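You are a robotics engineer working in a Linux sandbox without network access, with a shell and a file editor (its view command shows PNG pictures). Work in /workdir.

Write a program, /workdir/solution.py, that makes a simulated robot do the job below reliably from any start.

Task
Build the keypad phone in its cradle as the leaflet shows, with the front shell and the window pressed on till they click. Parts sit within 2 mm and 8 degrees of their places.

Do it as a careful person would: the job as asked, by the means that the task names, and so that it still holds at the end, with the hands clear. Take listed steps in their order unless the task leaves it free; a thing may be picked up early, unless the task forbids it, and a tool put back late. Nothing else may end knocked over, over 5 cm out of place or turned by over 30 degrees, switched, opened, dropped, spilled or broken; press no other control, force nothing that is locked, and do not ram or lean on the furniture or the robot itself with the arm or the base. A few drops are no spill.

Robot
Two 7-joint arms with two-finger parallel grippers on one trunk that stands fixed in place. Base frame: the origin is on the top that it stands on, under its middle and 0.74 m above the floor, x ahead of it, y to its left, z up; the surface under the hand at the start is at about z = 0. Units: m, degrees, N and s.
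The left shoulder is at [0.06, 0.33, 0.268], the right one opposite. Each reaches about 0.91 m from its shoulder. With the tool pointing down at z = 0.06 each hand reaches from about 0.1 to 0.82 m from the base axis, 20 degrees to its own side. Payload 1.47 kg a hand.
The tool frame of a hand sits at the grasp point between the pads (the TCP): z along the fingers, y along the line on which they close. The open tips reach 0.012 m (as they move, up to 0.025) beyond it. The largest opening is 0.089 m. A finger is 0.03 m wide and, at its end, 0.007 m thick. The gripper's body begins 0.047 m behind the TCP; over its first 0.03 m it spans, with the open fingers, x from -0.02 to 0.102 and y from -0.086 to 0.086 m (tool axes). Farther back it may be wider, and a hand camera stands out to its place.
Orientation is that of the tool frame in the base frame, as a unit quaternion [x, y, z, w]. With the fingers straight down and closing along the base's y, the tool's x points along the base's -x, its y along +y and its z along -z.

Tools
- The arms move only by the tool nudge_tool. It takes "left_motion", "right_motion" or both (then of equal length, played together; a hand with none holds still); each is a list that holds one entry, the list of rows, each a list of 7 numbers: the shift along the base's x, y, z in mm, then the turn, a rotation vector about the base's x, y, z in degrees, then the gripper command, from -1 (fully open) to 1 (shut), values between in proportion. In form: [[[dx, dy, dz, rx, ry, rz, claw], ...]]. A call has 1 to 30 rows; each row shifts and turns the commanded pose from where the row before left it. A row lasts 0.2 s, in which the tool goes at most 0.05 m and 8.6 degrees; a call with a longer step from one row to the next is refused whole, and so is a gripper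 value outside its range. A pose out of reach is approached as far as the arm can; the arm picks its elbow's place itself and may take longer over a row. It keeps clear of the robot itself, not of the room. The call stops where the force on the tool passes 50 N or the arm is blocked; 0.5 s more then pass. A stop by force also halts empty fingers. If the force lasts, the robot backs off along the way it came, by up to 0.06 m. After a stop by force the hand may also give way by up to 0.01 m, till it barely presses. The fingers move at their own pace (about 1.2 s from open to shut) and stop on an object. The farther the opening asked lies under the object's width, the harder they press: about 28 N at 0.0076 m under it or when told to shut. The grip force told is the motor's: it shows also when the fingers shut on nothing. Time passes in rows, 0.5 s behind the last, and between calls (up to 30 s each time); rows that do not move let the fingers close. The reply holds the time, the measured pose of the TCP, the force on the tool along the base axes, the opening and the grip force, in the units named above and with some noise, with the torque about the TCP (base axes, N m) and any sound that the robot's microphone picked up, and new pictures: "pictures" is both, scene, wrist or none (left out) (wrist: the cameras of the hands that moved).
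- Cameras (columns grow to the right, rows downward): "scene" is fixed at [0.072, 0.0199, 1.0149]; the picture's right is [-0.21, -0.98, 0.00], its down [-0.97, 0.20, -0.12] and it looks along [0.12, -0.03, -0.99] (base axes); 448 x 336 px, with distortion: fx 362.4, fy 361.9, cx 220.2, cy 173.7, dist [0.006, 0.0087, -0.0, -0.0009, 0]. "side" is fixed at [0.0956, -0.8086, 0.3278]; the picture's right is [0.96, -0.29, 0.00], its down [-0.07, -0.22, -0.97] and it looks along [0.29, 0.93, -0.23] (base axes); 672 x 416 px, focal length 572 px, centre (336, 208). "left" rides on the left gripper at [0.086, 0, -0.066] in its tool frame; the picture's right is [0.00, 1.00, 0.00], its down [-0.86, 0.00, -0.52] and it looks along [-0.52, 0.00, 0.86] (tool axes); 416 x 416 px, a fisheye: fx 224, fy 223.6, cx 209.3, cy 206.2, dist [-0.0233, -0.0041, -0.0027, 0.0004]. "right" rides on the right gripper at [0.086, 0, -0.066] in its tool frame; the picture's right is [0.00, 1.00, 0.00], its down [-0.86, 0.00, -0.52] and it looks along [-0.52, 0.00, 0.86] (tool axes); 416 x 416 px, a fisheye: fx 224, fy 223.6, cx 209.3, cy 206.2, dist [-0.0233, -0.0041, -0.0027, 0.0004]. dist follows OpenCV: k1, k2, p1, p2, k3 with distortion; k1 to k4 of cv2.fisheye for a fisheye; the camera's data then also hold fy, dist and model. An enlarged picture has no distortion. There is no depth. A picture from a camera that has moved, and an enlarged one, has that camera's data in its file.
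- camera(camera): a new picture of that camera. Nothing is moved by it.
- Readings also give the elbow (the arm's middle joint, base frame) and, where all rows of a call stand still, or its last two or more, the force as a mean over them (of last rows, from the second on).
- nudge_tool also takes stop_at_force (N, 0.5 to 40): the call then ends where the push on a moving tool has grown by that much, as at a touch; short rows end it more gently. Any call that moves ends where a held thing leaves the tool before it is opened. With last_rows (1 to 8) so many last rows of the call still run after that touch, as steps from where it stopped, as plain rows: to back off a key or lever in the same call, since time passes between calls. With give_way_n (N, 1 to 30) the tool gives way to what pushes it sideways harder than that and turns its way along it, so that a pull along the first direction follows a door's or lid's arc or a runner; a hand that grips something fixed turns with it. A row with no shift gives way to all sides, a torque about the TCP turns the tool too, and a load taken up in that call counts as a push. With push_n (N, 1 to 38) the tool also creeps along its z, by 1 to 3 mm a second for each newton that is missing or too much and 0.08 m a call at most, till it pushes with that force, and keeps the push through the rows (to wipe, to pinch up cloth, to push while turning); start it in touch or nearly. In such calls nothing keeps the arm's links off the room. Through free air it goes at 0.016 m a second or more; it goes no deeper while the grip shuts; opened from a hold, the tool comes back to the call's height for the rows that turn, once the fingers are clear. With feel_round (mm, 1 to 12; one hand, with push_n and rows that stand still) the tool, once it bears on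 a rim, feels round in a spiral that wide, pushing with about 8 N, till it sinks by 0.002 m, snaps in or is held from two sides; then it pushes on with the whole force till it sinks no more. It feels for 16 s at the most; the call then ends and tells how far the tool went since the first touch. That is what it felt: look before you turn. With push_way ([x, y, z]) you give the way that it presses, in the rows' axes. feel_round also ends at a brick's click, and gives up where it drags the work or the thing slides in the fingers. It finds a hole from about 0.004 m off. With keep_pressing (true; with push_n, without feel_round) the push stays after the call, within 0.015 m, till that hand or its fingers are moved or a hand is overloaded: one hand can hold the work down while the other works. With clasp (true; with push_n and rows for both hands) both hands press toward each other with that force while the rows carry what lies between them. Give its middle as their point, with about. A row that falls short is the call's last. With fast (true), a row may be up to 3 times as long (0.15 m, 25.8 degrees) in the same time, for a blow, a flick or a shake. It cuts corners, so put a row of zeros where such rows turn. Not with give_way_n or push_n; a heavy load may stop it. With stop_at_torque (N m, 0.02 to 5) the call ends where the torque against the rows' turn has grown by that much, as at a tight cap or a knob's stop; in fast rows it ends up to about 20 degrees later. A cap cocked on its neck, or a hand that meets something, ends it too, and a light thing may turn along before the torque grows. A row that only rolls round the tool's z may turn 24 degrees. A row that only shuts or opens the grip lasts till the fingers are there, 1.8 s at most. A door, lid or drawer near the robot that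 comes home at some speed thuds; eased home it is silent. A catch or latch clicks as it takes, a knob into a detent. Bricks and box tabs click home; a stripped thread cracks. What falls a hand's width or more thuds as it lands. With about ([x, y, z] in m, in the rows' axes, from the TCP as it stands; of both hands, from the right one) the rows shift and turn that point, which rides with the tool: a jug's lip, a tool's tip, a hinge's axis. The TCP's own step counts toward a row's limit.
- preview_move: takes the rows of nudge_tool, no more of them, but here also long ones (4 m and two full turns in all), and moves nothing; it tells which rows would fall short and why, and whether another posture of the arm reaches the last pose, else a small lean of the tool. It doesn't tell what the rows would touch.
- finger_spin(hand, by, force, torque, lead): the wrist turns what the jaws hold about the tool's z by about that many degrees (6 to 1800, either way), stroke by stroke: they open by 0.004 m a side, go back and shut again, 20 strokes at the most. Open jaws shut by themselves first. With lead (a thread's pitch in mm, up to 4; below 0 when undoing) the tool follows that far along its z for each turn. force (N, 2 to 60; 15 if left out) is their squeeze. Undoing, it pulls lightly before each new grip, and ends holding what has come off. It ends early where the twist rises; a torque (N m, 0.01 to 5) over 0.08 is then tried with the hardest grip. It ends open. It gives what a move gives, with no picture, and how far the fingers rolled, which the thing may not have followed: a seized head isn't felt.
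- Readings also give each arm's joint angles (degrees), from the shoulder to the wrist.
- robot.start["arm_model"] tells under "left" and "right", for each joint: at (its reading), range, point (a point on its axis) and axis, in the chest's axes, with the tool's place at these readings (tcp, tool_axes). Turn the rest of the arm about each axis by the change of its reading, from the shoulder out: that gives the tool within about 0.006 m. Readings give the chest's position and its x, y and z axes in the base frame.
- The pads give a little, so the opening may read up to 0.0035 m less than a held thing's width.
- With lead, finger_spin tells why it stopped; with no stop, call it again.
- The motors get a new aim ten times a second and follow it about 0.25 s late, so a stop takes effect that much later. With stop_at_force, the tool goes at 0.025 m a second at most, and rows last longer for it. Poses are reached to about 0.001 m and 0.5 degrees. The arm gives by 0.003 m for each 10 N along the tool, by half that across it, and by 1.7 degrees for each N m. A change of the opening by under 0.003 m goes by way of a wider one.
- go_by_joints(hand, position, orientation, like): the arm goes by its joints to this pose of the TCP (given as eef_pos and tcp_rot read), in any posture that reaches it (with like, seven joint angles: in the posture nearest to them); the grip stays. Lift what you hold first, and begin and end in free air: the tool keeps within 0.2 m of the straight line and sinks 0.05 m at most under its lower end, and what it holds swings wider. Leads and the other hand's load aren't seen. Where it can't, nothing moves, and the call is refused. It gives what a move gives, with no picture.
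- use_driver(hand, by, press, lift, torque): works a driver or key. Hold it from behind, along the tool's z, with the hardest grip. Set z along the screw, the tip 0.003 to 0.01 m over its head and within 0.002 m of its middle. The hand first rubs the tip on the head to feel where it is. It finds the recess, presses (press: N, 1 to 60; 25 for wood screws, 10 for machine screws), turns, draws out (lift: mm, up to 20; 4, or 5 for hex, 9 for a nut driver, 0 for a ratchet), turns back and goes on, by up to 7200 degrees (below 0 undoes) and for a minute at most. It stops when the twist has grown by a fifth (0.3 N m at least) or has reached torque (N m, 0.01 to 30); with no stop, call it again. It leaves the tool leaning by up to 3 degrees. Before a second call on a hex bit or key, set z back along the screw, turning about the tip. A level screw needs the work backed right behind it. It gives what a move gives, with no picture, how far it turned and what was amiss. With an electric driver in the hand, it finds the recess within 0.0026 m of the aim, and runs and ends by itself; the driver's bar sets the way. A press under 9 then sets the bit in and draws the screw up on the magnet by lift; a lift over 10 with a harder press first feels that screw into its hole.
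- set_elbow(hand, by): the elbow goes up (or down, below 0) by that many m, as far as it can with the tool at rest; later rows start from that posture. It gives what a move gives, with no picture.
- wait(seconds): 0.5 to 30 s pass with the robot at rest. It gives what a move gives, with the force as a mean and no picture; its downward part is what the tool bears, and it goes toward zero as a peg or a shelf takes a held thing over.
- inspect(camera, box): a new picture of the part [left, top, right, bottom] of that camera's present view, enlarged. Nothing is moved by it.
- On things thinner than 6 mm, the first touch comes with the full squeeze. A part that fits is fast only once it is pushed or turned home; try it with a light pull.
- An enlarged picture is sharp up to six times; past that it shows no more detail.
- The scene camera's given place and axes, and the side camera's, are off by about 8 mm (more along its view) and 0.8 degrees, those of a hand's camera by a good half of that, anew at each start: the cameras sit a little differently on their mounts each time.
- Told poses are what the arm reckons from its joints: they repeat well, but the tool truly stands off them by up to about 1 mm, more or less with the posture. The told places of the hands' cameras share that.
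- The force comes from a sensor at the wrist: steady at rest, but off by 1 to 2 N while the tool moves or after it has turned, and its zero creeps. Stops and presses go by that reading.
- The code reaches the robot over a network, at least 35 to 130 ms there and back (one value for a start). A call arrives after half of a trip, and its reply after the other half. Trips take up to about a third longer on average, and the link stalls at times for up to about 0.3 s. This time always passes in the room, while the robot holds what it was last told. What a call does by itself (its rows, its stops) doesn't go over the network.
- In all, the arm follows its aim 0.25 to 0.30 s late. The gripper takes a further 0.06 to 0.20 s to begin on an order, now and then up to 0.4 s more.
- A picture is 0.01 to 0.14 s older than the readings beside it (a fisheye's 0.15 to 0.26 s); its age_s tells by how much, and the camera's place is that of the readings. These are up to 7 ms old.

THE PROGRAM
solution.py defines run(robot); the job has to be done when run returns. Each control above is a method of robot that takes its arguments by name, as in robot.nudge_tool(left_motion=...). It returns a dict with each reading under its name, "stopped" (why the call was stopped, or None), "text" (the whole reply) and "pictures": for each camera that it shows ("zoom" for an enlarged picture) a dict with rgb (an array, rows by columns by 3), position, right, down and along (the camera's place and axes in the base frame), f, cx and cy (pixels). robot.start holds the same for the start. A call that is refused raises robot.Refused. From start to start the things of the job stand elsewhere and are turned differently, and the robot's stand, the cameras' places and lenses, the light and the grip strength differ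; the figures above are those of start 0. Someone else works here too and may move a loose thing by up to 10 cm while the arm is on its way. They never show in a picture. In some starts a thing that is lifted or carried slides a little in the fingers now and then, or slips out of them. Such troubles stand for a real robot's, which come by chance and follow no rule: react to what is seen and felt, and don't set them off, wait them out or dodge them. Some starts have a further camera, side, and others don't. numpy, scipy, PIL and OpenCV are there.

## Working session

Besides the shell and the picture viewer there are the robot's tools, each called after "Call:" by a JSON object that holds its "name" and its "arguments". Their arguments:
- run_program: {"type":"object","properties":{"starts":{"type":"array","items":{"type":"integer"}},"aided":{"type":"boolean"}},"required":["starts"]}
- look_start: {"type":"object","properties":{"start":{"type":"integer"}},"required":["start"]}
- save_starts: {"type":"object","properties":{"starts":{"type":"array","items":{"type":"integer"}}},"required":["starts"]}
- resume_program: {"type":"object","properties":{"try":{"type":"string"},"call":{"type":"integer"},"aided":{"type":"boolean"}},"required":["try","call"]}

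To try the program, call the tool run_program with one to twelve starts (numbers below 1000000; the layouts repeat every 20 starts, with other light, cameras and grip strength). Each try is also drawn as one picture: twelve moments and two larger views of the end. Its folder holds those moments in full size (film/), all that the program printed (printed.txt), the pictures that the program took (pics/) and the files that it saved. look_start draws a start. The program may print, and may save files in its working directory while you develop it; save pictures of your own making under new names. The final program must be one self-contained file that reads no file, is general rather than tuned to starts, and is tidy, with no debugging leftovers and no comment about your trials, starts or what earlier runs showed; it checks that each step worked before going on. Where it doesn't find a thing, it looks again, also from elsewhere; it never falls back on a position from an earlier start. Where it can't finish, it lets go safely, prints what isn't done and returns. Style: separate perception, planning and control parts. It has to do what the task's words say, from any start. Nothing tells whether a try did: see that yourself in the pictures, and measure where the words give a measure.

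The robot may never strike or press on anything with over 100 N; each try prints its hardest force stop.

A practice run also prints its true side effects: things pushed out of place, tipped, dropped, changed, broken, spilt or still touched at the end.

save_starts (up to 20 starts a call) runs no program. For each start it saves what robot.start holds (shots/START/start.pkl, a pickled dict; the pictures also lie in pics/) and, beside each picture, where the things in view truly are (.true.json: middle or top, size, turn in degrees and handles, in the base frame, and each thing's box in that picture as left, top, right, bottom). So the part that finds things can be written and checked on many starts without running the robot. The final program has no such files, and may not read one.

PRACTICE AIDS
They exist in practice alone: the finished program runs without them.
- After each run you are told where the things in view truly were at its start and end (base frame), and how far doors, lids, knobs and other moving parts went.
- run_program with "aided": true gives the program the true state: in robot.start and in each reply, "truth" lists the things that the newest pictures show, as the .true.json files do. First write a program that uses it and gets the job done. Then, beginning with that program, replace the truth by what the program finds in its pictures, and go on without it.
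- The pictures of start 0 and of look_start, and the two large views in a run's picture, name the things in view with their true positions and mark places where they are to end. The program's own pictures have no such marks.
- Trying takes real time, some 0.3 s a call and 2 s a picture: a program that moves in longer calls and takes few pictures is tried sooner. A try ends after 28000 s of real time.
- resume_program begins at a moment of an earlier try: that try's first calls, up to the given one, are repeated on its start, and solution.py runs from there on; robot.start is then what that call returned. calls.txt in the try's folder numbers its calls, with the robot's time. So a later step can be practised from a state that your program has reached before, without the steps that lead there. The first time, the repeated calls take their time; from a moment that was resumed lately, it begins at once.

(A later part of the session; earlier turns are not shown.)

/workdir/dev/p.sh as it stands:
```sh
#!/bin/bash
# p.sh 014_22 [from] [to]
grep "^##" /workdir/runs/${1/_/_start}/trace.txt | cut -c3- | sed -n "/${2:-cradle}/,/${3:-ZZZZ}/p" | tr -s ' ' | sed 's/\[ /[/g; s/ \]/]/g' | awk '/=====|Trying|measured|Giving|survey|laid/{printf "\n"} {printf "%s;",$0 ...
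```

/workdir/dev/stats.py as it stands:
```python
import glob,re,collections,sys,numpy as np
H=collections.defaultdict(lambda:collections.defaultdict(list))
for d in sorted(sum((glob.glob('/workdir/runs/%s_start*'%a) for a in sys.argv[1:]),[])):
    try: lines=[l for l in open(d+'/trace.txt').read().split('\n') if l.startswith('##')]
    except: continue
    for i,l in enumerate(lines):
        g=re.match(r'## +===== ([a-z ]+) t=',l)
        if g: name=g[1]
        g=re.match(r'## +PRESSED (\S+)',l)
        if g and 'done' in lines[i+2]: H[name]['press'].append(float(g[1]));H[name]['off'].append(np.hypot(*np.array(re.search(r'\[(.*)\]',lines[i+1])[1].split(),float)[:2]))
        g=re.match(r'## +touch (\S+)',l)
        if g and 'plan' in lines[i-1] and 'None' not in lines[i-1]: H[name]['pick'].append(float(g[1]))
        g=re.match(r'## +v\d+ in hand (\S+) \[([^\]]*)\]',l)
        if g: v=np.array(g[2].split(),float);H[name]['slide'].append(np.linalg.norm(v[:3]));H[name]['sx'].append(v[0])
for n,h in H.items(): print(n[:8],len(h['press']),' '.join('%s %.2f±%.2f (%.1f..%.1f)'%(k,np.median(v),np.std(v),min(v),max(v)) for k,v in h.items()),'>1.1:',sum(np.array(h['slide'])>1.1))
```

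Call:
{"name": "run_program", "arguments": {"starts": [33,78,76,101,103,106,108,109,112,114,119,120], "aided": true}}

```text
start 33: the program ran to its end; ended at 944 s after 679 calls; force stops 0; side effects: none; picture: runs/028_start33/film.png
truly, at the start (base frame, m): antenna block middle [0.19, 0.337, 0.003], turned -53.0 degrees; loudspeaker middle [0.148, -0.034, 0.003], turned 173.0 degrees; camera module middle [0.156, 0.253, 0.003], turned 77.0 degrees; vibration motor middle [0.377, -0.025, 0.003], turned -18.0 degrees; grey battery middle [0.43, 0.306, 0.008], turned 42.0 degrees; main board middle [0.406, 0.225, 0.013], turned -95.0 degrees; key mat middle [0.247, -0.222, 0.015], turned -107.0 degrees; small display middle [0.271, -0.14, 0.014], turned -107.0 degrees; earpiece middle [0.094, -0.139, 0.002], turned 166.0 degrees; front shell middle [0.378, -0.219, 0.011], turned -107.0 degrees; display window middle [0.331, -0.163, 0.013], turned -107.0 degrees; back shell middle [0.293, 0.02, 0.018], turned -90.0 degrees; parts board middle [0.359, 0.229, 0.006], turned -95.0 degrees; leaflet middle [0.609, 0.084, 0.133], turned -97.0 degrees; parts board middle [0.318, -0.201, 0.006], turned -107.0 degrees
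truly, at the end (base frame, m): antenna block middle [0.292, 0.069, 0.016], turned 89.0 degrees; loudspeaker middle [0.293, -0.004, 0.016], turned -91.0 degrees; camera module middle [0.3, -0.025, 0.016], turned 90.0 degrees; vibration motor middle [0.286, -0.024, 0.016], turned 91.0 degrees; grey battery middle [0.293, 0.035, 0.016], turned -90.0 degrees; main board middle [0.292, 0.019, 0.021], turned -90.0 degrees; key mat middle [0.293, 0.044, 0.024], turned -91.0 degrees; small display middle [0.292, -0.002, 0.023], turned -90.0 degrees; earpiece middle [0.292, -0.029, 0.023], turned -91.0 degrees; front shell middle [0.293, 0.02, 0.022], turned -90.0 degrees; display window middle [0.293, -0.002, 0.028], turned 89.0 degrees
Trying again: the earpiece does not sit in its seat.
Trying again: the display slipped out of the fingers.
The phone is built.
real 1660

start 78: the program ran to its end; ended at 1302 s after 935 calls; force stops 0; side effects: none; picture: runs/028_start78/film.png
truly, at the start (base frame, m): antenna block middle [0.304, 0.28, 0.008], turned -4.0 degrees; loudspeaker middle [0.221, 0.096, 0.003], turned 63.0 degrees; camera module middle [0.441, 0.197, 0.003], turned -123.0 degrees; vibration motor middle [0.371, 0.181, 0.003], turned 0.0 degrees; grey battery middle [0.377, -0.016, 0.003], turned -116.0 degrees; main board middle [0.278, 0.24, 0.013], turned -100.0 degrees; key mat middle [0.193, -0.26, 0.015], turned -88.0 degrees; small display middle [0.191, -0.175, 0.014], turned -88.0 degrees; earpiece middle [0.425, 0.001, 0.002], turned 27.0 degrees; front shell middle [0.317, -0.217, 0.011], turned -88.0 degrees; display window middle [0.255, -0.178, 0.013], turned -88.0 degrees; leaflet middle [0.58, 0.122, 0.133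], turned -93.0 degrees; parts board middle [0.254, -0.218, 0.006], turned -88.0 degrees; back shell middle [0.293, 0.02, 0.018], turned -90.0 degrees; parts board middle [0.231, 0.249, 0.006], turned -100.0 degrees; connector bracket middle [0.365, -0.449, 0.007], turned -90.0 degrees
truly, at the end (base frame, m): loudspeaker middle [0.293, -0.005, 0.016], turned -91.0 degrees; vibration motor middle [0.286, -0.024, 0.016], turned -91.0 degrees; grey battery middle [0.293, 0.035, 0.016], turned -90.0 degrees; main board middle [0.293, 0.019, 0.021], turned -90.0 degrees; key mat middle [0.293, 0.044, 0.024], turned -90.0 degrees; small display middle [0.293, -0.003, 0.023], turned -90.0 degrees; front shell middle [0.293, 0.02, 0.022], turned -90.0 degrees; display window middle [0.293, -0.002, 0.028], turned -90.0 degrees
The phone is built.
real 2133

start 76: the program ran to its end; ended at 1112 s after 779 calls; force stops 0; side effects: none; picture: runs/028_start76/film.png
truly, at the start (base frame, m): antenna block middle [0.176, 0.133, 0.003], turned -171.0 degrees; loudspeaker middle [0.299, 0.28, 0.003], turned -29.0 degrees; camera module middle [0.366, -0.153, 0.003], turned 17.0 degrees; grey battery middle [0.379, 0.008, 0.003], turned 9.0 degrees; main board middle [0.34, 0.17, 0.013], turned -86.0 degrees; key mat middle [0.176, -0.299, 0.015], turned -90.0 degrees; small display middle [0.176, -0.214, 0.014], turned -90.0 degrees; earpiece middle [0.409, -0.25, 0.002], turned -177.0 degrees; front shell middle [0.301, -0.259, 0.011], turned -90.0 degrees; display window middle [0.24, -0.219, 0.013], turned -90.0 degrees; leaflet middle [0.557, 0.001, 0.133], turned -84.0 degrees; connector bracket middle [0.315, -0.499, 0.007],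 turned -90.0 degrees; new battery middle [0.315, -0.566, 0.014], turned -90.0 degrees; parts board middle [0.273, -0.565, 0.006], turned -90.0 degrees; back shell middle [0.243, -0.03, 0.018], turned -90.0 degrees; new screen middle [0.231, -0.565, 0.012], turned -90.0 degrees
truly, at the end (base frame, m): antenna block middle [0.243, 0.019, 0.016], turned 90.0 degrees; loudspeaker middle [0.243, -0.054, 0.016], turned 90.0 degrees; camera module middle [0.25, -0.074, 0.016], turned 179.0 degrees; grey battery middle [0.243, -0.015, 0.016], turned -90.0 degrees; main board middle [0.242, -0.03, 0.021], turned -90.0 degrees; key mat middle [0.242, -0.005, 0.024], turned -90.0 degrees; small display middle [0.243, -0.052, 0.023], turned -90.0 degrees; earpiece middle [0.243, -0.079, 0.023], turned 89.0 degrees; front shell middle [0.243, -0.03, 0.022], turned -90.0 degrees; display window middle [0.243, -0.052, 0.028], turned 90.0 degrees
Trying again: the vibration motor slipped out of the fingers.
The phone is built.
real 1833

start 101: the program ran to its end; ended at 912 s after 669 calls; force stops 0; side effects: none; picture: runs/028_start101/film.png
truly, at the start (base frame, m): antenna block middle [0.277, 0.154, 0.008], turned -112.0 degrees; loudspeaker middle [0.303, -0.171, 0.003], turned 43.0 degrees; camera module middle [0.389, -0.054, 0.003], turned 100.0 degrees; vibration motor middle [0.32, 0.148, 0.008], turned -41.0 degrees; grey battery middle [0.188, 0.224, 0.003], turned 58.0 degrees; main board middle [0.389, 0.13, 0.013], turned -95.0 degrees; key mat middle [0.341, -0.337, 0.015], turned -97.0 degrees; small display middle [0.352, -0.253, 0.014], turned -97.0 degrees; earpiece middle [0.292, 0.003, 0.002], turned -114.0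 degrees; front shell middle [0.47, -0.313, 0.011], turned -97.0 degrees; display window middle [0.414, -0.266, 0.013], turned -97.0 degrees; leaflet middle [0.55, 0.04, 0.133], turned -91.0 degrees; parts board middle [0.408, -0.306, 0.006], turned -97.0 degrees; parts board middle [0.341, 0.134, 0.006], turned -95.0 degrees; back shell middle [0.293, -0.08, 0.018], turned -90.0 degrees; connector bracket middle [0.365, -0.549, 0.007], turned -90.0 degrees
truly, at the end (base frame, m): antenna block middle [0.293, -0.03, 0.016], turned 90.0 degrees; loudspeaker middle [0.293, -0.104, 0.016], turned -90.0 degrees; camera module middle [0.3, -0.124, 0.016], turned -90.0 degrees; grey battery middle [0.293, -0.065, 0.016], turned -90.0 degrees; main board middle [0.293, -0.08, 0.021], turned -90.0 degrees; key mat middle [0.293, -0.054, 0.024], turned -90.0 degrees; small display middle [0.293, -0.101, 0.023], turned -90.0 degrees; earpiece middle [0.293, -0.128, 0.023], turned 90.0 degrees; front shell middle [0.293, -0.08, 0.022], turned -91.0 degrees; display window middle [0.293, -0.102, 0.028], turned 90.0 degrees
Trying again: the antenna block does not sit in its seat.
Trying again: something is in the fingers' way beside the earpiece.
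The phone is built.
real 1654

start 103: the program ran to its end; ended at 978 s after 718 calls; force stops 0; side effects: none; picture: runs/028_start103/film.png
truly, at the start (base frame, m): antenna block middle [0.239, 0.449, 0.003], turned 32.0 degrees; loudspeaker middle [0.144, 0.179, 0.003], turned 101.0 degrees; camera module middle [0.371, 0.441, 0.003], turned -105.0 degrees; vibration motor middle [0.174, 0.11, 0.003], turned -96.0 degrees; grey battery middle [0.187, 0.48, 0.003], turned -82.0 degrees; main board middle [0.291, 0.305, 0.013], turned -93.0 degrees; key mat middle [0.228, -0.124, 0.015], turned -98.0 degrees; small display middle [0.239, -0.039, 0.014], turned -98.0 degrees; front shell middle [0.357, -0.101, 0.011], turned -98.0 degrees; display window middle [0.302, -0.053, 0.013], turned -98.0 degrees; parts board middle [0.244, 0.308, 0.006], turned -93.0 degrees; leaflet middle [0.531, 0.198, 0.133], turned -87.0 degrees; back shell middle [0.243, 0.12, 0.018], turned -90.0 degrees; parts board middle [0.295, -0.093, 0.006], turned -98.0 degrees
truly, at the end (base frame, m): antenna block middle [0.243, 0.17, 0.016], turned -90.0 degrees; loudspeaker middle [0.243, 0.096, 0.016], turned 90.0 degrees; vibration motor middle [0.235, 0.076, 0.016], turned 89.0 degrees; grey battery middle [0.243, 0.135, 0.016], turned -90.0 degrees; main board middle [0.243, 0.12, 0.021], turned -90.0 degrees; key mat middle [0.243, 0.145, 0.024], turned -90.0 degrees; small display middle [0.243, 0.099, 0.023], turned -90.0 degrees; front shell middle [0.243, 0.12, 0.022], turned -90.0 degrees; display window middle [0.243, 0.098, 0.028], turned 90.0 degrees
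Trying again: the camera module does not sit in its seat.
Trying again: the camera module does not sit in its seat.
Trying again: the camera module does not sit in its seat.
The phone is built.
real 1715

start 106: the program ran to its end; ended at 1105 s after 754 calls; force stops 0; side effects: none; picture: runs/028_start106/film.png
truly, at the start (base frame, m): antenna block middle [0.344, 0.078, 0.003], turned 51.0 degrees; loudspeaker middle [0.269, 0.337, 0.008], turned -36.0 degrees; camera module middle [0.297, 0.199, 0.008], turned 165.0 degrees; vibration motor middle [0.372, 0.019, 0.003], turned 51.0 degrees; grey battery middle [0.178, -0.004, 0.003], turned 87.0 degrees; main board middle [0.321, 0.266, 0.013], turned -73.0 degrees; key mat middle [0.149, -0.205, 0.015], turned -103.0 degrees; small display middle [0.168, -0.122, 0.014], turned -103.0 degrees; earpiece middle [0.21, -0.085, 0.005], turned 3.0 degrees; front shell middle [0.28, -0.193, 0.011], turned -103.0 degrees; display window middle [0.229, -0.141, 0.013], turned -103.0 degrees; leaflet middle [0.571, -0.02, 0.133], turned -96.0 degrees; back shell middle [0.293, 0.02, 0.018], turned -90.0 degrees; parts board middle [0.275, 0.252, 0.006], turned -73.0 degrees; parts board middle [0.218, -0.18, 0.006], turned -103.0 degrees; connector bracket middle [0.365, -0.449, 0.007], turned -90.0 degrees
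truly, at the end (base frame, m): antenna block middle [0.293, 0.07, 0.016], turned -90.0 degrees; loudspeaker middle [0.293, -0.003, 0.016], turned 90.0 degrees; camera module middle [0.301, -0.024, 0.016], turned -1.0 degrees; vibration motor middle [0.286, -0.023, 0.016], turned -91.0 degrees; grey battery middle [0.293, 0.036, 0.016], turned -90.0 degrees; main board middle [0.293, 0.021, 0.021], turned -90.0 degrees; key mat middle [0.293, 0.046, 0.024], turned -90.0 degrees; small display middle [0.293, -0.001, 0.023], turned -90.0 degrees; earpiece middle [0.293, -0.028, 0.023], turned -90.0 degrees; front shell middle [0.293, 0.02, 0.022], turned -90.0 degrees; display window middle [0.293, -0.002, 0.028], turned 90.0 degrees
Trying again: the camera module does not sit in its seat.
Trying again: the camera module does not sit in its seat.
Trying again: the camera module does not sit in its seat.
The phone is built.
real 1837

start 108: the program ran to its end; ended at 820 s after 601 calls; force stops 0; side effects: none; picture: runs/028_start108/film.png
truly, at the start (base frame, m): antenna block middle [0.194, 0.1, 0.003], turned -20.0 degrees; loudspeaker middle [0.248, 0.157, 0.003], turned -1.0 degrees; camera module middle [0.422, 0.085, 0.003], turned -170.0 degrees; vibration motor middle [0.447, -0.064, 0.003], turned 135.0 degrees; grey battery middle [0.249, 0.227, 0.006], turned -83.0 degrees; main board middle [0.359, 0.36, 0.013], turned -75.0 degrees; key mat middle [0.247, -0.133, 0.015], turned -82.0 degrees; small display middle [0.236, -0.049, 0.014], turned -82.0 degrees; earpiece middle [0.445, 0.201, 0.002], turned 117.0 degrees; front shell middle [0.366, -0.077, 0.011], turned -82.0 degrees; display window middle [0.3,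 -0.045, 0.013], turned -82.0 degrees; parts board middle [0.303, -0.085, 0.006], turned -82.0 degrees; parts board middle [0.313, 0.348, 0.006], turned -75.0 degrees; leaflet middle [0.605, 0.073, 0.133], turned -93.0 degrees; back shell middle [0.293, 0.12, 0.018], turned -90.0 degrees; connector bracket middle [0.365, -0.349, 0.007], turned -90.0 degrees
truly, at the end (base frame, m): antenna block middle [0.293, 0.169, 0.016], turned 90.0 degrees; loudspeaker middle [0.293, 0.096, 0.016], turned -91.0 degrees; camera module middle [0.3, 0.076, 0.016], turned -2.0 degrees; vibration motor middle [0.285, 0.075, 0.016], turned -91.0 degrees; grey battery middle [0.293, 0.135, 0.016], turned -90.0 degrees; main board middle [0.293, 0.119, 0.021], turned -90.0 degrees; key mat middle [0.293, 0.144, 0.024], turned -90.0 degrees; small display middle [0.293, 0.098, 0.023], turned -90.0 degrees; earpiece middle [0.293, 0.071, 0.023], turned -90.0 degrees; front shell middle [0.293, 0.12, 0.022], turned -90.0 degrees; display window middle [0.293, 0.098, 0.028], turned 90.0 degrees
The phone is built.
real 1432

start 109: the program ran to its end; ended at 1125 s after 825 calls; force stops 0; side effects: none; picture: runs/028_start109/film.png
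truly, at the start (base frame, m): antenna block middle [0.249, 0.241, 0.008], turned -64.0 degrees; loudspeaker middle [0.159, 0.253, 0.003], turned -51.0 degrees; camera module middle [0.326, 0.257, 0.008], turned 23.0 degrees; vibration motor middle [0.315, -0.074, 0.003], turned -94.0 degrees; grey battery middle [0.337, 0.035, 0.003], turned -142.0 degrees; main board middle [0.321, 0.175, 0.013], turned -90.0 degrees; key mat middle [0.174, -0.248, 0.015], turned -92.0 degrees; small display middle [0.177, -0.163, 0.014], turned -92.0 degrees; earpiece middle [0.346, -0.038, 0.002], turned -24.0 degrees; front shell middle [0.3, -0.213, 0.011], turned -92.0 degrees; display window middle [0.241, -0.171, 0.013], turned -92.0 degrees; leaflet middle [0.513, -0.084, 0.133], turned -89.0 degrees; parts board middle [0.238, -0.21, 0.006], turned -92.0 degrees; back shell middle [0.243, -0.03, 0.018], turned -90.0 degrees; parts board middle [0.273, 0.175, 0.006], turned -90.0 degrees; connector bracket middle [0.315, -0.499, 0.007], turned -90.0 degrees
truly, at the end (base frame, m): antenna block middle [0.243, 0.019, 0.016], turned -90.0 degrees; loudspeaker middle [0.243, -0.055, 0.016], turned -90.0 degrees; vibration motor middle [0.236, -0.074, 0.016], turned 90.0 degrees; grey battery middle [0.244, -0.015, 0.016], turned -90.0 degrees; main board middle [0.243, -0.03, 0.021], turned -90.0 degrees; key mat middle [0.243, -0.005, 0.024], turned -90.0 degrees; small display middle [0.243, -0.051, 0.023], turned -90.0 degrees; front shell middle [0.243, -0.03, 0.022], turned -90.0 degrees; display window middle [0.243, -0.052, 0.028], turned 90.0 degrees
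Trying again: the fingers did not meet the vibration motor.
Trying again: the antenna block slipped out of the fingers.
Trying again: the antenna block does not sit in its seat.
Trying again: the key mat does not sit in its seat.
Trying again: the key mat does not sit in its seat.
Trying again: the key mat does not sit in its seat.
The phone is built.
real 1923

start 112: the program ran to its end; ended at 924 s after 684 calls; force stops 0; side effects: none; picture: runs/028_start112/film.png
truly, at the start (base frame, m): antenna block middle [0.239, -0.016, 0.003], turned -169.0 degrees; loudspeaker middle [0.525, 0.15, 0.003], turned 36.0 degrees; camera module middle [0.233, -0.063, 0.003], turned -150.0 degrees; vibration motor middle [0.34, -0.004, 0.003], turned 19.0 degrees; grey battery middle [0.295, 0.267, 0.006], turned 63.0 degrees; main board middle [0.327, 0.133, 0.013], turned -117.0 degrees; key mat middle [0.246, -0.334, 0.015], turned -85.0 degrees; small display middle [0.239, -0.249, 0.014], turned -85.0 degrees; earpiece middle [0.332, -0.168, 0.002], turned 101.0 degrees; front shell middle [0.367, -0.284, 0.011], turned -85.0 degrees; display window middle [0.303, -0.249, 0.013], turned -85.0 degrees; leaflet middle [0.561, -0.161, 0.133], turned -83.0 degrees; back shell middle [0.293, -0.08, 0.018], turned -90.0 degrees; parts board middle [0.304, -0.289, 0.006], turned -85.0 degrees; connector bracket middle [0.365, -0.549, 0.007], turned -90.0 degrees; parts board middle [0.284, 0.155, 0.006], turned -117.0 degrees
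truly, at the end (base frame, m): antenna block middle [0.293, -0.031, 0.016], turned 90.0 degrees; loudspeaker middle [0.293, -0.104, 0.016], turned 90.0 degrees; camera module middle [0.301, -0.124, 0.016], turned -90.0 degrees; vibration motor middle [0.285, -0.124, 0.016], turned 90.0 degrees; grey battery middle [0.293, -0.065, 0.016], turned -90.0 degrees; main board middle [0.293, -0.08, 0.021], turned -90.0 degrees; key mat middle [0.293, -0.055, 0.024], turned -90.0 degrees; small display middle [0.293, -0.102, 0.023], turned -90.0 degrees; earpiece middle [0.293, -0.129, 0.023], turned -88.0 degrees; front shell middle [0.293, -0.08, 0.022], turned -91.0 degrees; display window middle [0.293, -0.102, 0.028], turned 89.0 degrees
Trying again: the camera module does not sit in its seat.
Trying again: the camera module does not sit in its seat.
Trying again: the antenna block slipped out of the fingers.
The phone is built.
real 1687

start 114: the program ran to its end; ended at 818 s after 583 calls; force stops 0; side effects: none; picture: runs/028_start114/film.png
truly, at the start (base frame, m): antenna block middle [0.273, 0.202, 0.008], turned 87.0 degrees; loudspeaker middle [0.286, 0.371, 0.003], turned -56.0 degrees; camera module middle [0.368, 0.151, 0.008], turned 1.0 degrees; vibration motor middle [0.377, 0.004, 0.003], turned -45.0 degrees; grey battery middle [0.321, 0.287, 0.006], turned -119.0 degrees; main board middle [0.334, 0.186, 0.013], turned -91.0 degrees; key mat middle [0.17, -0.196, 0.015], turned -122.0 degrees; small display middle [0.215, -0.124, 0.014], turned -122.0 degrees; earpiece middle [0.426, 0.039, 0.002], turned 46.0 degrees; front shell middle [0.298, -0.228, 0.011], turned -122.0 degrees; display window middle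 [0.267, -0.162, 0.013], turned -122.0 degrees; leaflet middle [0.569, -0.025, 0.133], turned -93.0 degrees; parts board middle [0.286, 0.187, 0.006], turned -91.0 degrees; back shell middle [0.293, 0.02, 0.018], turned -90.0 degrees; parts board middle [0.244, -0.195, 0.006], turned -122.0 degrees
truly, at the end (base frame, m): antenna block middle [0.294, 0.069, 0.016], turned -90.0 degrees; loudspeaker middle [0.294, -0.004, 0.016], turned 90.0 degrees; camera module middle [0.301, -0.024, 0.016], turned 179.0 degrees; vibration motor middle [0.286, -0.024, 0.016], turned -90.0 degrees; grey battery middle [0.293, 0.035, 0.016], turned -90.0 degrees; main board middle [0.293, 0.02, 0.021], turned -90.0 degrees; key mat middle [0.293, 0.045, 0.024], turned -90.0 degrees; small display middle [0.293, -0.001, 0.023], turned -90.0 degrees; earpiece middle [0.294, -0.029, 0.023], turned -90.0 degrees; front shell middle [0.293, 0.02, 0.022], turned -90.0 degrees; display window middle [0.293, -0.002, 0.028], turned 90.0 degrees
The phone is built.
real 1580

start 119: the program ran to its end; ended at 1026 s after 728 calls; force stops 0; side effects: none; picture: runs/028_start119/film.png
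truly, at the start (base frame, m): antenna block middle [0.346, 0.228, 0.008], turned 135.0 degrees; loudspeaker middle [0.136, 0.24, 0.003], turned 21.0 degrees; camera module middle [0.446, 0.079, 0.003], turned -9.0 degrees; grey battery middle [0.38, 0.027, 0.003], turned 92.0 degrees; main board middle [0.404, 0.233, 0.013], turned -97.0 degrees; key mat middle [0.289, -0.277, 0.015], turned -65.0 degrees; small display middle [0.253, -0.2, 0.014], turned -65.0 degrees; earpiece middle [0.313, -0.067, 0.002], turned -72.0 degrees; front shell middle [0.386, -0.189, 0.011], turned -65.0 degrees; display window middle [0.313, -0.178, 0.013], turned -65.0 degrees; parts board middle [0.328, -0.215, 0.006], turned -65.0 degrees; leaflet middle [0.597, 0.018, 0.133], turned -96.0 degrees; parts board middle [0.356, 0.239, 0.006], turned -97.0 degrees; back shell middle [0.293, 0.02, 0.018], turned -90.0 degrees; connector bracket middle [0.365, -0.449, 0.007], turned -90.0 degrees; new battery middle [0.365, -0.517, 0.014], turned -90.0 degrees
truly, at the end (base frame, m): antenna block middle [0.293, 0.07, 0.016], turned -90.0 degrees; loudspeaker middle [0.293, -0.004, 0.016], turned -90.0 degrees; grey battery middle [0.293, 0.035, 0.016], turned -90.0 degrees; main board middle [0.293, 0.021, 0.021], turned -90.0 degrees; key mat middle [0.293, 0.046, 0.024], turned -90.0 degrees; small display middle [0.293, -0.001, 0.023], turned -90.0 degrees; earpiece middle [0.293, -0.028, 0.023], turned 91.0 degrees; front shell middle [0.293, 0.02, 0.022], turned -90.0 degrees; display window middle [0.293, -0.002, 0.028], turned 90.0 degrees
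Trying again: the camera module does not sit in its seat.
Trying again: the camera module does not sit in its seat.
Trying again: the camera module does not sit in its seat.
The phone is built.
real 1776

start 120: the program ran to its end; ended at 847 s after 584 calls; force stops 0; side effects: none; picture: runs/028_start120/film.png
truly, at the start (base frame, m): antenna block middle [0.173, 0.205, 0.008], turned -176.0 degrees; loudspeaker middle [0.439, 0.012, 0.003], turned 139.0 degrees; camera module middle [0.416, 0.05, 0.003], turned -154.0 degrees; vibration motor middle [0.365, 0.181, 0.003], turned 127.0 degrees; grey battery middle [0.296, 0.31, 0.006], turned -142.0 degrees; main board middle [0.293, 0.21, 0.013], turned -87.0 degrees; key mat middle [0.21, -0.256, 0.015], turned -105.0 degrees; small display middle [0.233, -0.174, 0.014], turned -105.0 degrees; earpiece middle [0.405, -0.031, 0.002], turned -145.0 degrees; front shell middle [0.341, -0.25, 0.011], turned -105.0 degrees; display window middle [0.293, -0.196, 0.013], turned -105.0 degrees; parts board middle [0.281, -0.234, 0.006], turned -105.0 degrees; leaflet middle [0.58, 0.022, 0.133], turned -86.0 degrees; parts board middle [0.245, 0.208, 0.006], turned -87.0 degrees; back shell middle [0.293, 0.02, 0.018], turned -90.0 degrees; connector bracket middle [0.365, -0.449, 0.007], turned -90.0 degrees
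truly, at the end (base frame, m): antenna block middle [0.293, 0.069, 0.016], turned 90.0 degrees; loudspeaker middle [0.293, -0.004, 0.016], turned -90.0 degrees; grey battery middle [0.293, 0.035, 0.016], turned -90.0 degrees; main board middle [0.293, 0.02, 0.021], turned -90.0 degrees; key mat middle [0.293, 0.045, 0.024], turned -90.0 degrees; small display middle [0.294, -0.002, 0.023], turned -90.0 degrees; earpiece middle [0.294, -0.029, 0.023], turned 90.0 degrees; front shell middle [0.293, 0.02, 0.022], turned -90.0 degrees; display window middle [0.293, -0.002, 0.028], turned 90.0 degrees
The phone is built.
real 1493
```

```bash
cd /workdir; cp -r src dev/src_028; for s in 103 106 112 119; do echo "--- $s"; W=700 dev/p.sh 028_$s "= camera" "= loud" | grep -v "Trying\|====" ; done
```

```text
--- 103

 v53 measured camera module left 1.00 [370.5 441.3 0.] y75.2 t0.0 TRUE 371,441,3 y-105 t0; plan left cost 5.7 w9 bite 4.0 drop 3.4 off 9 tilt 8 270 ; touch -0.0; v54 confirm 1.00 [0.2 -0.4 0.]; feel True [0.1 0.1 0.1]; settle False 3 [-0.2 -0.1 0.1]; grip 8.8 19N ; v55 in hand 0.75 [-0.9 -0.1 0.1 0. -0.1 0.3] TRUE 250,76,39 y0 t1 exp [250. 76.5 38.7]; v56 seat 0.67 [0.4 0.5 -0.]; settle False 1 [-0.1 -0.1 -0.1]; v57 confirm 0.62 [-1.7 -0.5 -0.9]; touch 1.2; touch 0.8; v58 seat 0.78 [0. -0.5 0.1]; v59 confirm 0.81 [1. 0.8 3.5]; PRESSED 0.83 0; ! the camera module does not sit in its seat;
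 v61 measured camera module left 1.00 [252.9 75.3 16.2] y-0.1 t14.1 TRUE 252,76,17 y0 t14; coax camera module [-2.2 0.8 -2.4 0.7 14.1 0.1]; touch -2.3; v62 confirm 0.79 [0.4 1.2 2.]; touch 0.9; touch 0.8; v63 seat 0.83 [-0.1 0.3 -0.1]; v64 confirm 0.83 [0.7 0.6 2.3]; PRESSED 0.83 0; ! the camera module does not sit in its seat;
 v66 measured camera module left 1.00 [252.1 75.2 15.6] y-0.4 t13.2 TRUE 252,75,17 y0 t13; coax camera module [-1.5 1.2 -1.8 0.5 13.2 0.4]; touch -1.7; v67 confirm 0.82 [-0. 1.7 2.5]; touch 1.0; touch 0.8; v68 seat 0.78 [0. -0.1 0.]; v69 confirm 0.82 [0.4 1.2 2.7]; PRESSED 0.83 0; ! the camera module does not sit in its seat;
 v71 measured camera module left 1.00 [251.7 76. 15.8] y-0.3 t12.9 TRUE 251,76,17 y0 t13; plan left cost 15.1 w9 bite 3.6 drop 0.0 off -12 tilt 28 None ; v72 confirm 1.00 [-0.1 0.1 -0.2]; feel False [0.7 -0.3 0.6]; grip 9.2 19N ; feel True [0.4 -0.3 5.3];
 laid down camera module;
 v74 measured camera module right 1.00 [164.4 119.3 0.] y-1.3 t0.0 TRUE 165,120,3 y-1 t0; plan right cost 5.7 w9 bite 4.0 drop 3.4 off 9 tilt 8 270 ; touch 0.4; v75 confirm 1.00 [0.7 0.3 0.]; settle False 5 [-0.3 0.2 0.2]; grip 8.8 16N ; v76 in hand 0.75 [-0.4 0.1 0.1 0.1 -0.3 0.4] TRUE 251,76,38 y180 t1 exp [250.8 75.9 38.4]; v77 seat 0.74 [-0.3 -0.1 0.1]; settle False 8 [-0.1 0.1 0.4]; v78 confirm 1.00 [0. 0.2 -1.7]; touch 0.0; v79 seat 0.67 [0.2 -0.1 0.]; v80 confirm 1.00 [0.4 -0.1 -1.7]; PRESSED 0.03 0; off [-0.4 0.1 1.7]; done TRUE 251,77,16 y178 t0;

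--- 106

 v54 measured camera module left 1.00 [297.5 199.7 5.] y75.4 t0.0 TRUE 297,199,8 y165 t0; plan left cost 5.7 w9 bite 4.0 drop 3.4 off 9 tilt 8 180 ; touch 0.3; v55 confirm 1.00 [-0.6 -0.2 -0.1]; settle False 2 [0. 0. 0.2]; grip 8.6 16N ; v56 in hand 0.77 [-0.7 0. 0.1 0.1 -0.1 0.4] TRUE 302,-23,39 y180 t1 exp [301.4 -23.4 38.8]; v57 seat 0.74 [-0.3 0.2 -0.]; settle False 5 [0.4 -0. -0.2]; v58 confirm 0.57 [-0.7 -0. 0.1]; touch 1.1; touch 1.0; v59 seat 0.59 [0.2 -0.1 0.]; v60 confirm 0.77 [1.5 -1.4 -3.3]; PRESSED 1.03 0; ! the camera module does not sit in its seat;
 v62 measured camera module left 1.00 [303.6 -24.6 15.6] y-0.1 t14.9 TRUE 303,-25,17 y180 t15; coax camera module [-2.8 0.4 -1.6 1.3 14.9 0.]; touch -1.5; v63 confirm 0.76 [1. -1.3 -2.5]; touch 1.0; touch 1.0; v64 seat 0.65 [-0.2 0.2 -0.]; v65 confirm 0.76 [1.4 -1.5 -2.9]; PRESSED 1.03 0; ! the camera module does not sit in its seat;
 v67 measured camera module left 1.00 [303.5 -24.3 15.8] y-0.4 t15.1 TRUE 303,-24,17 y180 t15; coax camera module [-3. 0.2 -1.8 1. 15. 0.3]; touch -1.5; v68 confirm 0.75 [1.1 -2. -2.3]; touch 1.0; touch 0.9; v69 seat 0.69 [0.5 -0.7 -0.1]; v70 confirm 0.76 [1.4 -1.6 -2.2]; PRESSED 0.93 0; ! the camera module does not sit in its seat;
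 v72 measured camera module left 1.00 [303.7 -24.7 16.] y-0.4 t15.3 TRUE 303,-25,17 y180 t15; plan left cost 14.6 w9 bite 3.6 drop 0.0 off -12 tilt 32 None ; v73 confirm 1.00 [0.2 0.2 -0.2]; feel True [0.7 0.6 1.]; grip 8.6 19N ; feel True [0.4 0.2 5.3];
 laid down camera module;
 v75 measured camera module left 1.00 [214.5 59.6 0.] y-1.3 t0.0 TRUE 215,59,3 y179 t0; plan left cost 5.7 w9 bite 4.0 drop 3.4 off 9 tilt 8 270 ; touch 0.4; v76 confirm 1.00 [0.9 -0.3 0.1]; settle False 2 [-0.5 -0.5 -0.2]; grip 8.6 16N ; v77 in hand 0.75 [-0.1 0. 0. 0. -0.1 0.1] TRUE 301,-25,38 y-1 t1 exp [301. -25. 38.6]; v78 seat 0.77 [-0.5 0.9 0.]; settle False 4 [-0.3 -0. 0.4]; v79 confirm 1.00 [-0.2 0. -0.]; touch -0.3; v80 seat 0.61 [0.2 -0.4 0.1]; v81 confirm 1.00 [0.5 -0.5 -0.3]; PRESSED -0.27 0; off [-0.5 0.5 0.3]; done TRUE 301,-24,16 y0 t0;

--- 112

 v54 measured camera module left 1.00 [233.5 -64.1 0.] y29.8 t0.0 TRUE 233,-63,3 y-150 t0; plan left cost 5.7 w9 bite 4.0 drop 3.4 off 9 tilt 8 180 ; touch 0.1; v55 confirm 1.00 [-0.6 0.9 0.1]; settle False 4 [-0. -0.2 0.2]; grip 8.8 18N ; v56 in hand 0.75 [-0.4 0. 0.1 0. -0.2 0.1] TRUE 301,-125,38 y-90 t0 exp [300.1 -125.3 37.7]; v57 seat 0.75 [0.5 -0.2 -0.]; settle False 5 [-0.1 -0.1 0.3]; v58 confirm 0.58 [-1.8 -0.3 0.1]; touch 0.9; touch 0.9; v59 seat 0.66 [0.1 -0. 0.1]; v60 confirm 0.79 [0.3 -1.3 -2.8]; PRESSED 0.93 0; ! the camera module does not sit in its seat;
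 v62 measured camera module left 1.00 [301.9 -124.9 15.6] y-0.3 t12.4 TRUE 302,-124,17 y-90 t13; coax camera module [-1.4 -0.1 -1.5 0.4 12.4 0.4]; touch -1.1; v63 confirm 0.75 [-0.2 -1.6 -1.9]; touch 1.4; touch 0.9; v64 seat 0.68 [0. -0.1 -0.]; v65 confirm 0.75 [0.4 -1.6 -2.2]; PRESSED 0.93 0; ! the camera module does not sit in its seat;
 v67 measured camera module left 1.00 [301.9 -125.6 15.7] y-0.3 t12.7 TRUE 302,-125,17 y-90 t13; coax camera module [-1.3 0.5 -1.6 0.8 12.7 0.4]; touch -1.6; v68 confirm 0.75 [-0.3 -0.9 -1.9]; touch 1.1; touch -0.1; v69 seat 0.68 [-0.4 0.2 -0.]; v70 confirm 1.00 [0.3 -0. -0.1]; PRESSED -0.07 0; off [-0.3 0. 0.1]; done TRUE 300,-124,16 y-90 t0;

--- 119

 v54 measured camera module right 1.00 [446. 79.6 0.] y-9.1 t0.0 TRUE 446,79,3 y-9 t0; plan right cost 5.7 w9 bite 4.0 drop 3.4 off 9 tilt 8 270 ; touch -0.1; v55 confirm 1.00 [0.6 -0.6 0.1]; settle False 2 [-0.5 -0. 0.4]; grip 8.7 19N ; v56 in hand 0.53 [-2.1 0. 0.3 0. 0. 0.2] TRUE 302,-24,38 y-180 t0 exp [301. -23.6 38.]; v57 seat 0.76 [0.2 -0. -0.1]; settle False 1 [0.3 -0.1 -0.2]; v58 confirm 0.71 [-1.5 -0.2 0.1]; touch 1.3; touch 0.9; v59 seat 0.68 [-0.1 -0.2 0.2]; v60 confirm 0.79 [0.8 -0.7 -1.2]; PRESSED 0.93 0; ! the camera module does not sit in its seat;
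 v62 measured camera module right 1.00 [302.6 -23.2 15.6] y0.9 t13.6 TRUE 302,-23,17 y-179 t13; coax camera module [-1.9 -0.5 -1.7 0.5 13.5 -0.8]; touch -1.5; v63 confirm 0.77 [0.1 -1.8 -1.5]; touch 1.2; touch 1.0; v64 seat 0.64 [0.1 -0.1 -0.]; v65 confirm 0.77 [0.6 -1.5 -1.7]; PRESSED 1.03 0; ! the camera module does not sit in its seat;
 v67 measured camera module right 1.00 [302.2 -24.2 15.7] y0.7 t13.2 TRUE 302,-24,17 y-179 t13; coax camera module [-1.6 0.3 -1.8 0.2 13.2 -0.7]; touch -1.5; v68 confirm 0.80 [0. -1. -2.9]; touch 1.0; touch 0.9; v69 seat 0.67 [-0.1 0. 0.2]; v70 confirm 0.79 [0.6 -1.1 -0.3]; PRESSED 0.93 0; ! the camera module does not sit in its seat;
 v72 measured camera module right 1.00 [302.2 -23.6 15.5] y1.8 t12.5 TRUE 302,-24,17 y-178 t13; plan right cost 17.8 w9 bite 3.2 drop 0.0 off -12 tilt 27 None ; v73 confirm 1.00 [0. 0.1 0.]; feel False [0.8 0.2 0.6]; grip 8.7 19N ; feel True [-0.2 0.1 5.];
 laid down camera module;
 v75 measured camera module right 1.00 [212.3 20.3 0.] y1.3 t0.0 TRUE 213,20,3 y-179 t0; plan right cost 5.7 w9 bite 4.0 drop 3.4 off 9 tilt 8 270 ; touch 0.3; v76 confirm 1.00 [0.6 0. 0.2]; settle False 3 [0.1 -0.2 -0.]; grip 8.7 20N ; v77 in hand 0.75 [-0.2 0. 0. 0.1 -0.1 0.4] TRUE 302,-24,39 y0 t0 exp [301. -23.7 38.7]; v78 seat 0.80 [-0.5 0.2 -0.1]; settle False 2 [0.3 -0. 0.1]; v79 confirm 1.00 [-0.5 -0.2 -0.6]; touch -0.3; v80 seat 0.64 [-0.1 -0.2 -0.]; v81 confirm 1.00 [0.1 -0.8 -0.5]; PRESSED -0.27 0; off [-0.1 0.8 0.5]; done TRUE 300,-24,16 y0 t0;
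```

```bash
cd /workdir; W=700 dev/p.sh 028_109 "= vib" "= cam" | grep -v "Trying\|===="; W=700 dev/p.sh 028_109 "= key" "= front" | grep -v "Trying\|===="; W=700 dev/p.sh 028_101 "= ant" "= batt" | grep -v "Trying\|===="; W=700 dev/p.sh 028_33 "= ear" "= disp" | grep -v "Trying\|===="; python3 dev/stats.py 028
```

```text
 v46 measured vibration motor right 0.99 [315.3 -74.3 0.] y86.4 t0.0 TRUE 315,-74,3 y-94 t0; plan right cost 3.6 w6 bite 4.2 drop 1.8 off 12 tilt 0 180 ; ! the fingers did not meet the vibration motor;
 v47 measured vibration motor right 0.00 NONE near [315. -74. 0.] TRUE 368,-82,3 y-76 t0;
 v59 measured vibration motor right 0.97 [367.7 -82.7 0.] y103.6 t0.0 TRUE 368,-82,3 y-76 t0; plan right cost 3.6 w6 bite 4.2 drop 1.8 off -12 tilt 0 0 ; touch 0.1; v60 confirm 0.80 [-0.3 0.5 -0.5]; settle False 1 [-0.2 -0.3 0.]; grip 6.5 21N ; v61 in hand 1.00 [-0.6 -0.1 0. -0. 0.1 0.3] TRUE 235,-74,40 y89 t1 exp [235.3 -73.8 40.3]; v62 seat 0.61 [0.3 -0.1 -0.]; settle False 4 [0. 0.4 0.3]; v63 confirm 0.70 [-0.2 -0.4 -1.]; touch -0.3; v64 seat 0.68 [0. 0.5 0.]; v65 confirm 0.50 [0.1 -0. -0.6]; PRESSED -0.27 0; off [-0.1 0. 0.6]; done TRUE 236,-73,16 y90 t0;


 v142 measured key mat left 0.80 [174.7 -248.1 12.] y-92.1 t0.0 TRUE 174,-248,15 y-92 t0; plan left cost 1.8 w33 bite 4.2 drop 0.6 off 5 tilt 8 0 ; touch 1.1; v143 confirm 0.79 [0.4 -0.8 0.]; settle False 1 [0. -0.4 0.2]; grip 32.8 14N ; v144 in hand 0.82 [-0.3 0.2 0. 0. -0. -0.3] TRUE 244,-5,40 y-90 t0 exp [244.5 -5.4 40.5]; v145 seat 0.68 [0.1 -0.4 0.]; settle False 10 [-0.1 -0.2 0.5]; v146 confirm 0.78 [0.7 -0.4 -1.3]; touch 1.0; touch 1.0; v147 seat 0.50 [0.1 -0.2 0.]; v148 confirm 0.85 [0.8 -0.8 -1.3]; PRESSED 1.02 0; ! the key mat does not sit in its seat;
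 v150 measured key mat left 0.73 [245.6 -5.9 22.2] y-90.7 t2.8 TRUE 245,-5,25 y-91 t2; coax key mat [-0.8 0.2 -0.8 1.9 2. 0.8]; touch -0.8; v151 confirm 0.85 [-0.5 -0.3 -0.6]; touch 1.0; touch 0.9; v152 seat 0.49 [-0.4 0. 0.]; v153 confirm 0.85 [0.5 -0.8 -0.8]; PRESSED 0.92 0; ! the key mat does not sit in its seat;
 v155 measured key mat left 0.77 [245. -6. 22.9] y-90.6 t0.0 TRUE 244,-5,25 y-90 t2; coax key mat [-0.7 0.3 -1.5 0. 0. 0.7]; touch -0.4; v156 confirm 0.83 [-0. -0.2 -0.6]; touch 1.1; touch 0.9; v157 seat 0.45 [0. 0. -0.1]; v158 confirm 0.85 [1. -0.7 -0.6]; PRESSED 0.92 0; ! the key mat does not sit in its seat;
 v160 measured key mat left 0.82 [245.3 -6.1 22.9] y-90.4 t0.0 TRUE 244,-5,25 y-90 t2; plan left cost 10.0 w33 bite 4.2 drop 0.0 off -0 tilt 0 None ; v161 confirm 0.52 [0.4 0.9 -1.7]; feel False [-0.1 0. -0.5]; grip 32.8 13N ; feel True [-0.2 0.1 6.8];
 laid down key mat;
 v163 measured key mat left 0.90 [164.1 -71.2 0.] y-92.2 t0.0 TRUE 163,-71,3 y-92 t0; plan left cost 0.0 w33 bite 4.2 drop 0.0 off 0 tilt 0 0 ; touch 0.9; v164 confirm 0.85 [0. -0.3 0.]; settle False 1 [0.2 -0.1 0.3]; grip 32.8 13N ; v165 in hand 0.82 [-0.4 0.2 0. -0. 0.2 0.1] TRUE 243,-5,41 y-90 t0 exp [244. -5.9 41.5]; v166 seat 0.63 [-0.2 -0. -0.]; feel True [0.4 -0.5 1.6]; v167 confirm 0.95 [0.4 -0.4 0.]; touch -0.2; v168 seat 0.51 [0.5 0.2 0.1]; v169 confirm 0.95 [-0.4 -0.2 -0.2]; PRESSED -0.18 0; off [0.4 0.2 0.2]; done TRUE 243,-5,24 y-90 t0;


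 v73 measured antenna block left 0.99 [276.6 154.3 5.] y68.2 t0.0 TRUE 277,154,8 y-112 t0; plan left cost 2.3 w7 bite 4.2 drop 2.3 off 0 tilt 0 0 ; touch 0.3; v74 confirm 0.96 [-0.4 -0.2 -0.1]; settle False 2 [-0.5 -0.1 -0.2]; grip 6.7 23N ; v75 in hand 0.84 [-0.4 0.1 0. -0. -0.5 -0.1] TRUE 292,-31,40 y90 t0 exp [292.8 -31.1 40.1]; v76 seat 0.86 [0. -0.1 -0.]; settle False 7 [-0. -0. -0.5]; v77 confirm 0.71 [0.8 0.3 -0.3]; touch 1.0; touch 0.9; v78 seat 0.53 [0.3 0.1 -0.]; v79 confirm 0.90 [-0.9 -1.3 3.5]; PRESSED 0.93 0; ! the antenna block does not sit in its seat;
 v81 measured antenna block left 1.00 [292. -30.9 15.4] y89.7 t5.1 TRUE 292,-31,17 y90 t5; coax antenna block [1.3 -0.1 -1.4 -0.9 -5. 0.2]; touch -1.3; v82 confirm 1.00 [0.5 -0.6 -0.4]; touch -0.4; v83 seat 0.51 [0.2 -0.6 0.]; v84 confirm 1.00 [0.2 0.1 -0.3]; PRESSED -0.37 0; off [-0.2 -0.1 0.3]; done TRUE 293,-31,16 y90 t0;


 v97 measured earpiece left 0.92 [94.2 -139.3 0.] y165.5 t0.0 TRUE 94,-139,2 y166 t0; plan left cost 2.3 w6 bite 3.7 drop 1.8 off 0 tilt 0 0 ; touch 0.0; v98 confirm 0.87 [0.1 -0.1 -0.1]; feel True [-0.2 0.5 0.3]; settle False 4 [0.2 -0.6 0.]; grip 6.0 20N ; v99 in hand 1.00 [-0.2 0. -0. -0. 0.4 0.5] TRUE 293,-29,40 y-90 t0 exp [293. -28.8 40.2]; v100 seat 0.38 [0.5 0.1 0.2]; settle False 2 [0.1 -0.1 -0.2]; v101 confirm 0.86 [1.3 -0.3 -0.8]; touch 1.5; touch 1.3; v102 seat 0.66 [-0.5 -0.6 0.1]; v103 confirm 0.86 [1.8 -0.3 -0.3]; PRESSED 1.33 0; ! the earpiece does not sit in its seat;
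 v105 measured earpiece left 0.92 [294.8 -29.9 21.9] y89.8 t0.0 TRUE 295,-30,23 y-90 t5; coax earpiece [-1.3 0.6 -1.5 0. 0. 0.2]; touch -0.5; v106 confirm 0.90 [-1.5 0.8 -0.4]; touch -0.3; v107 seat 0.67 [-1.1 0. -0.]; v108 confirm 1.00 [0.3 0.4 -0.3]; PRESSED -0.27 0; off [-0.3 -0.4 0.3]; done TRUE 292,-29,23 y-90 t0;

vibratio 12 pick 0.15±0.23 (-0.5..0.4) slide 0.36±0.17 (0.1..0.7) sx -0.35±0.23 (-0.7..0.1) press -0.12±0.20 (-0.4..0.4) off 0.55±0.24 (0.1..0.9) >1.1: 0
camera m 12 pick 0.30±0.26 (-0.5..0.5) slide 0.41±0.77 (0.0..2.2) sx -0.40±0.83 (-2.2..0.2) press -0.17±0.08 (-0.3..0.0) off 0.55±0.22 (0.3..1.0) >1.1: 3
loudspea 12 pick 0.10±0.14 (-0.2..0.2) slide 0.26±0.19 (0.0..0.7) sx -0.25±0.25 (-0.7..0.2) press -0.27±0.14 (-0.5..0.0) off 0.46±0.22 (0.1..0.9) >1.1: 0
antenna  12 pick 0.20±0.21 (-0.3..0.5) slide 0.34±0.33 (0.0..1.1) sx -0.30±0.36 (-1.1..0.1) press -0.17±0.15 (-0.4..0.1) off 0.30±0.15 (0.1..0.7) >1.1: 1
battery 12 pick 0.20±0.43 (-0.6..1.3) slide 0.27±0.20 (0.1..0.6) sx 0.00±0.36 (-0.5..0.6) press -0.10±0.15 (-0.3..0.2) off 0.21±0.16 (0.1..0.6) >1.1: 0
main boa 12 pick 0.40±0.35 (0.0..1.4) slide 0.20±0.12 (0.0..0.4) sx -0.05±0.20 (-0.4..0.4) press 0.11±0.16 (-0.1..0.5) off 0.29±0.08 (0.2..0.5) >1.1: 0
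earpiece 12 pick 0.00±0.35 (-1.0..0.3) slide 0.22±0.15 (0.0..0.5) sx -0.20±0.18 (-0.5..0.1) press -0.37±0.10 (-0.6..-0.3) off 0.34±0.15 (0.1..0.5) >1.1: 0
display 12 pick 0.30±0.39 (-0.7..1.1) slide 0.29±0.24 (0.0..0.8) sx -0.10±0.33 (-0.7..0.4) press -0.07±0.16 (-0.3..0.3) off 0.32±0.14 (0.0..0.5) >1.1: 0
key mat 12 pick 0.30±0.45 (-0.8..1.1) slide 0.36±0.14 (0.1..0.6) sx -0.30±0.27 (-0.6..0.4) press -0.18±0.16 (-0.4..0.1) off 0.42±0.25 (0.2..1.2) >1.1: 0
front sh 12 pick 0.10±0.48 (-1.1..0.9) slide 0.28±0.14 (0.1..0.7) sx -0.20±0.25 (-0.7..0.2) press -0.30±0.30 (-0.7..0.3) off 0.45±0.43 (0.0..1.6) >1.1: 0
display  12 pick 0.40±0.35 (-0.1..1.1) slide 0.14±0.14 (0.1..0.5) sx -0.05±0.22 (-0.5..0.4) press -0.16±0.15 (-0.4..0.1) off 0.55±0.19 (0.2..0.9) >1.1: 0
```

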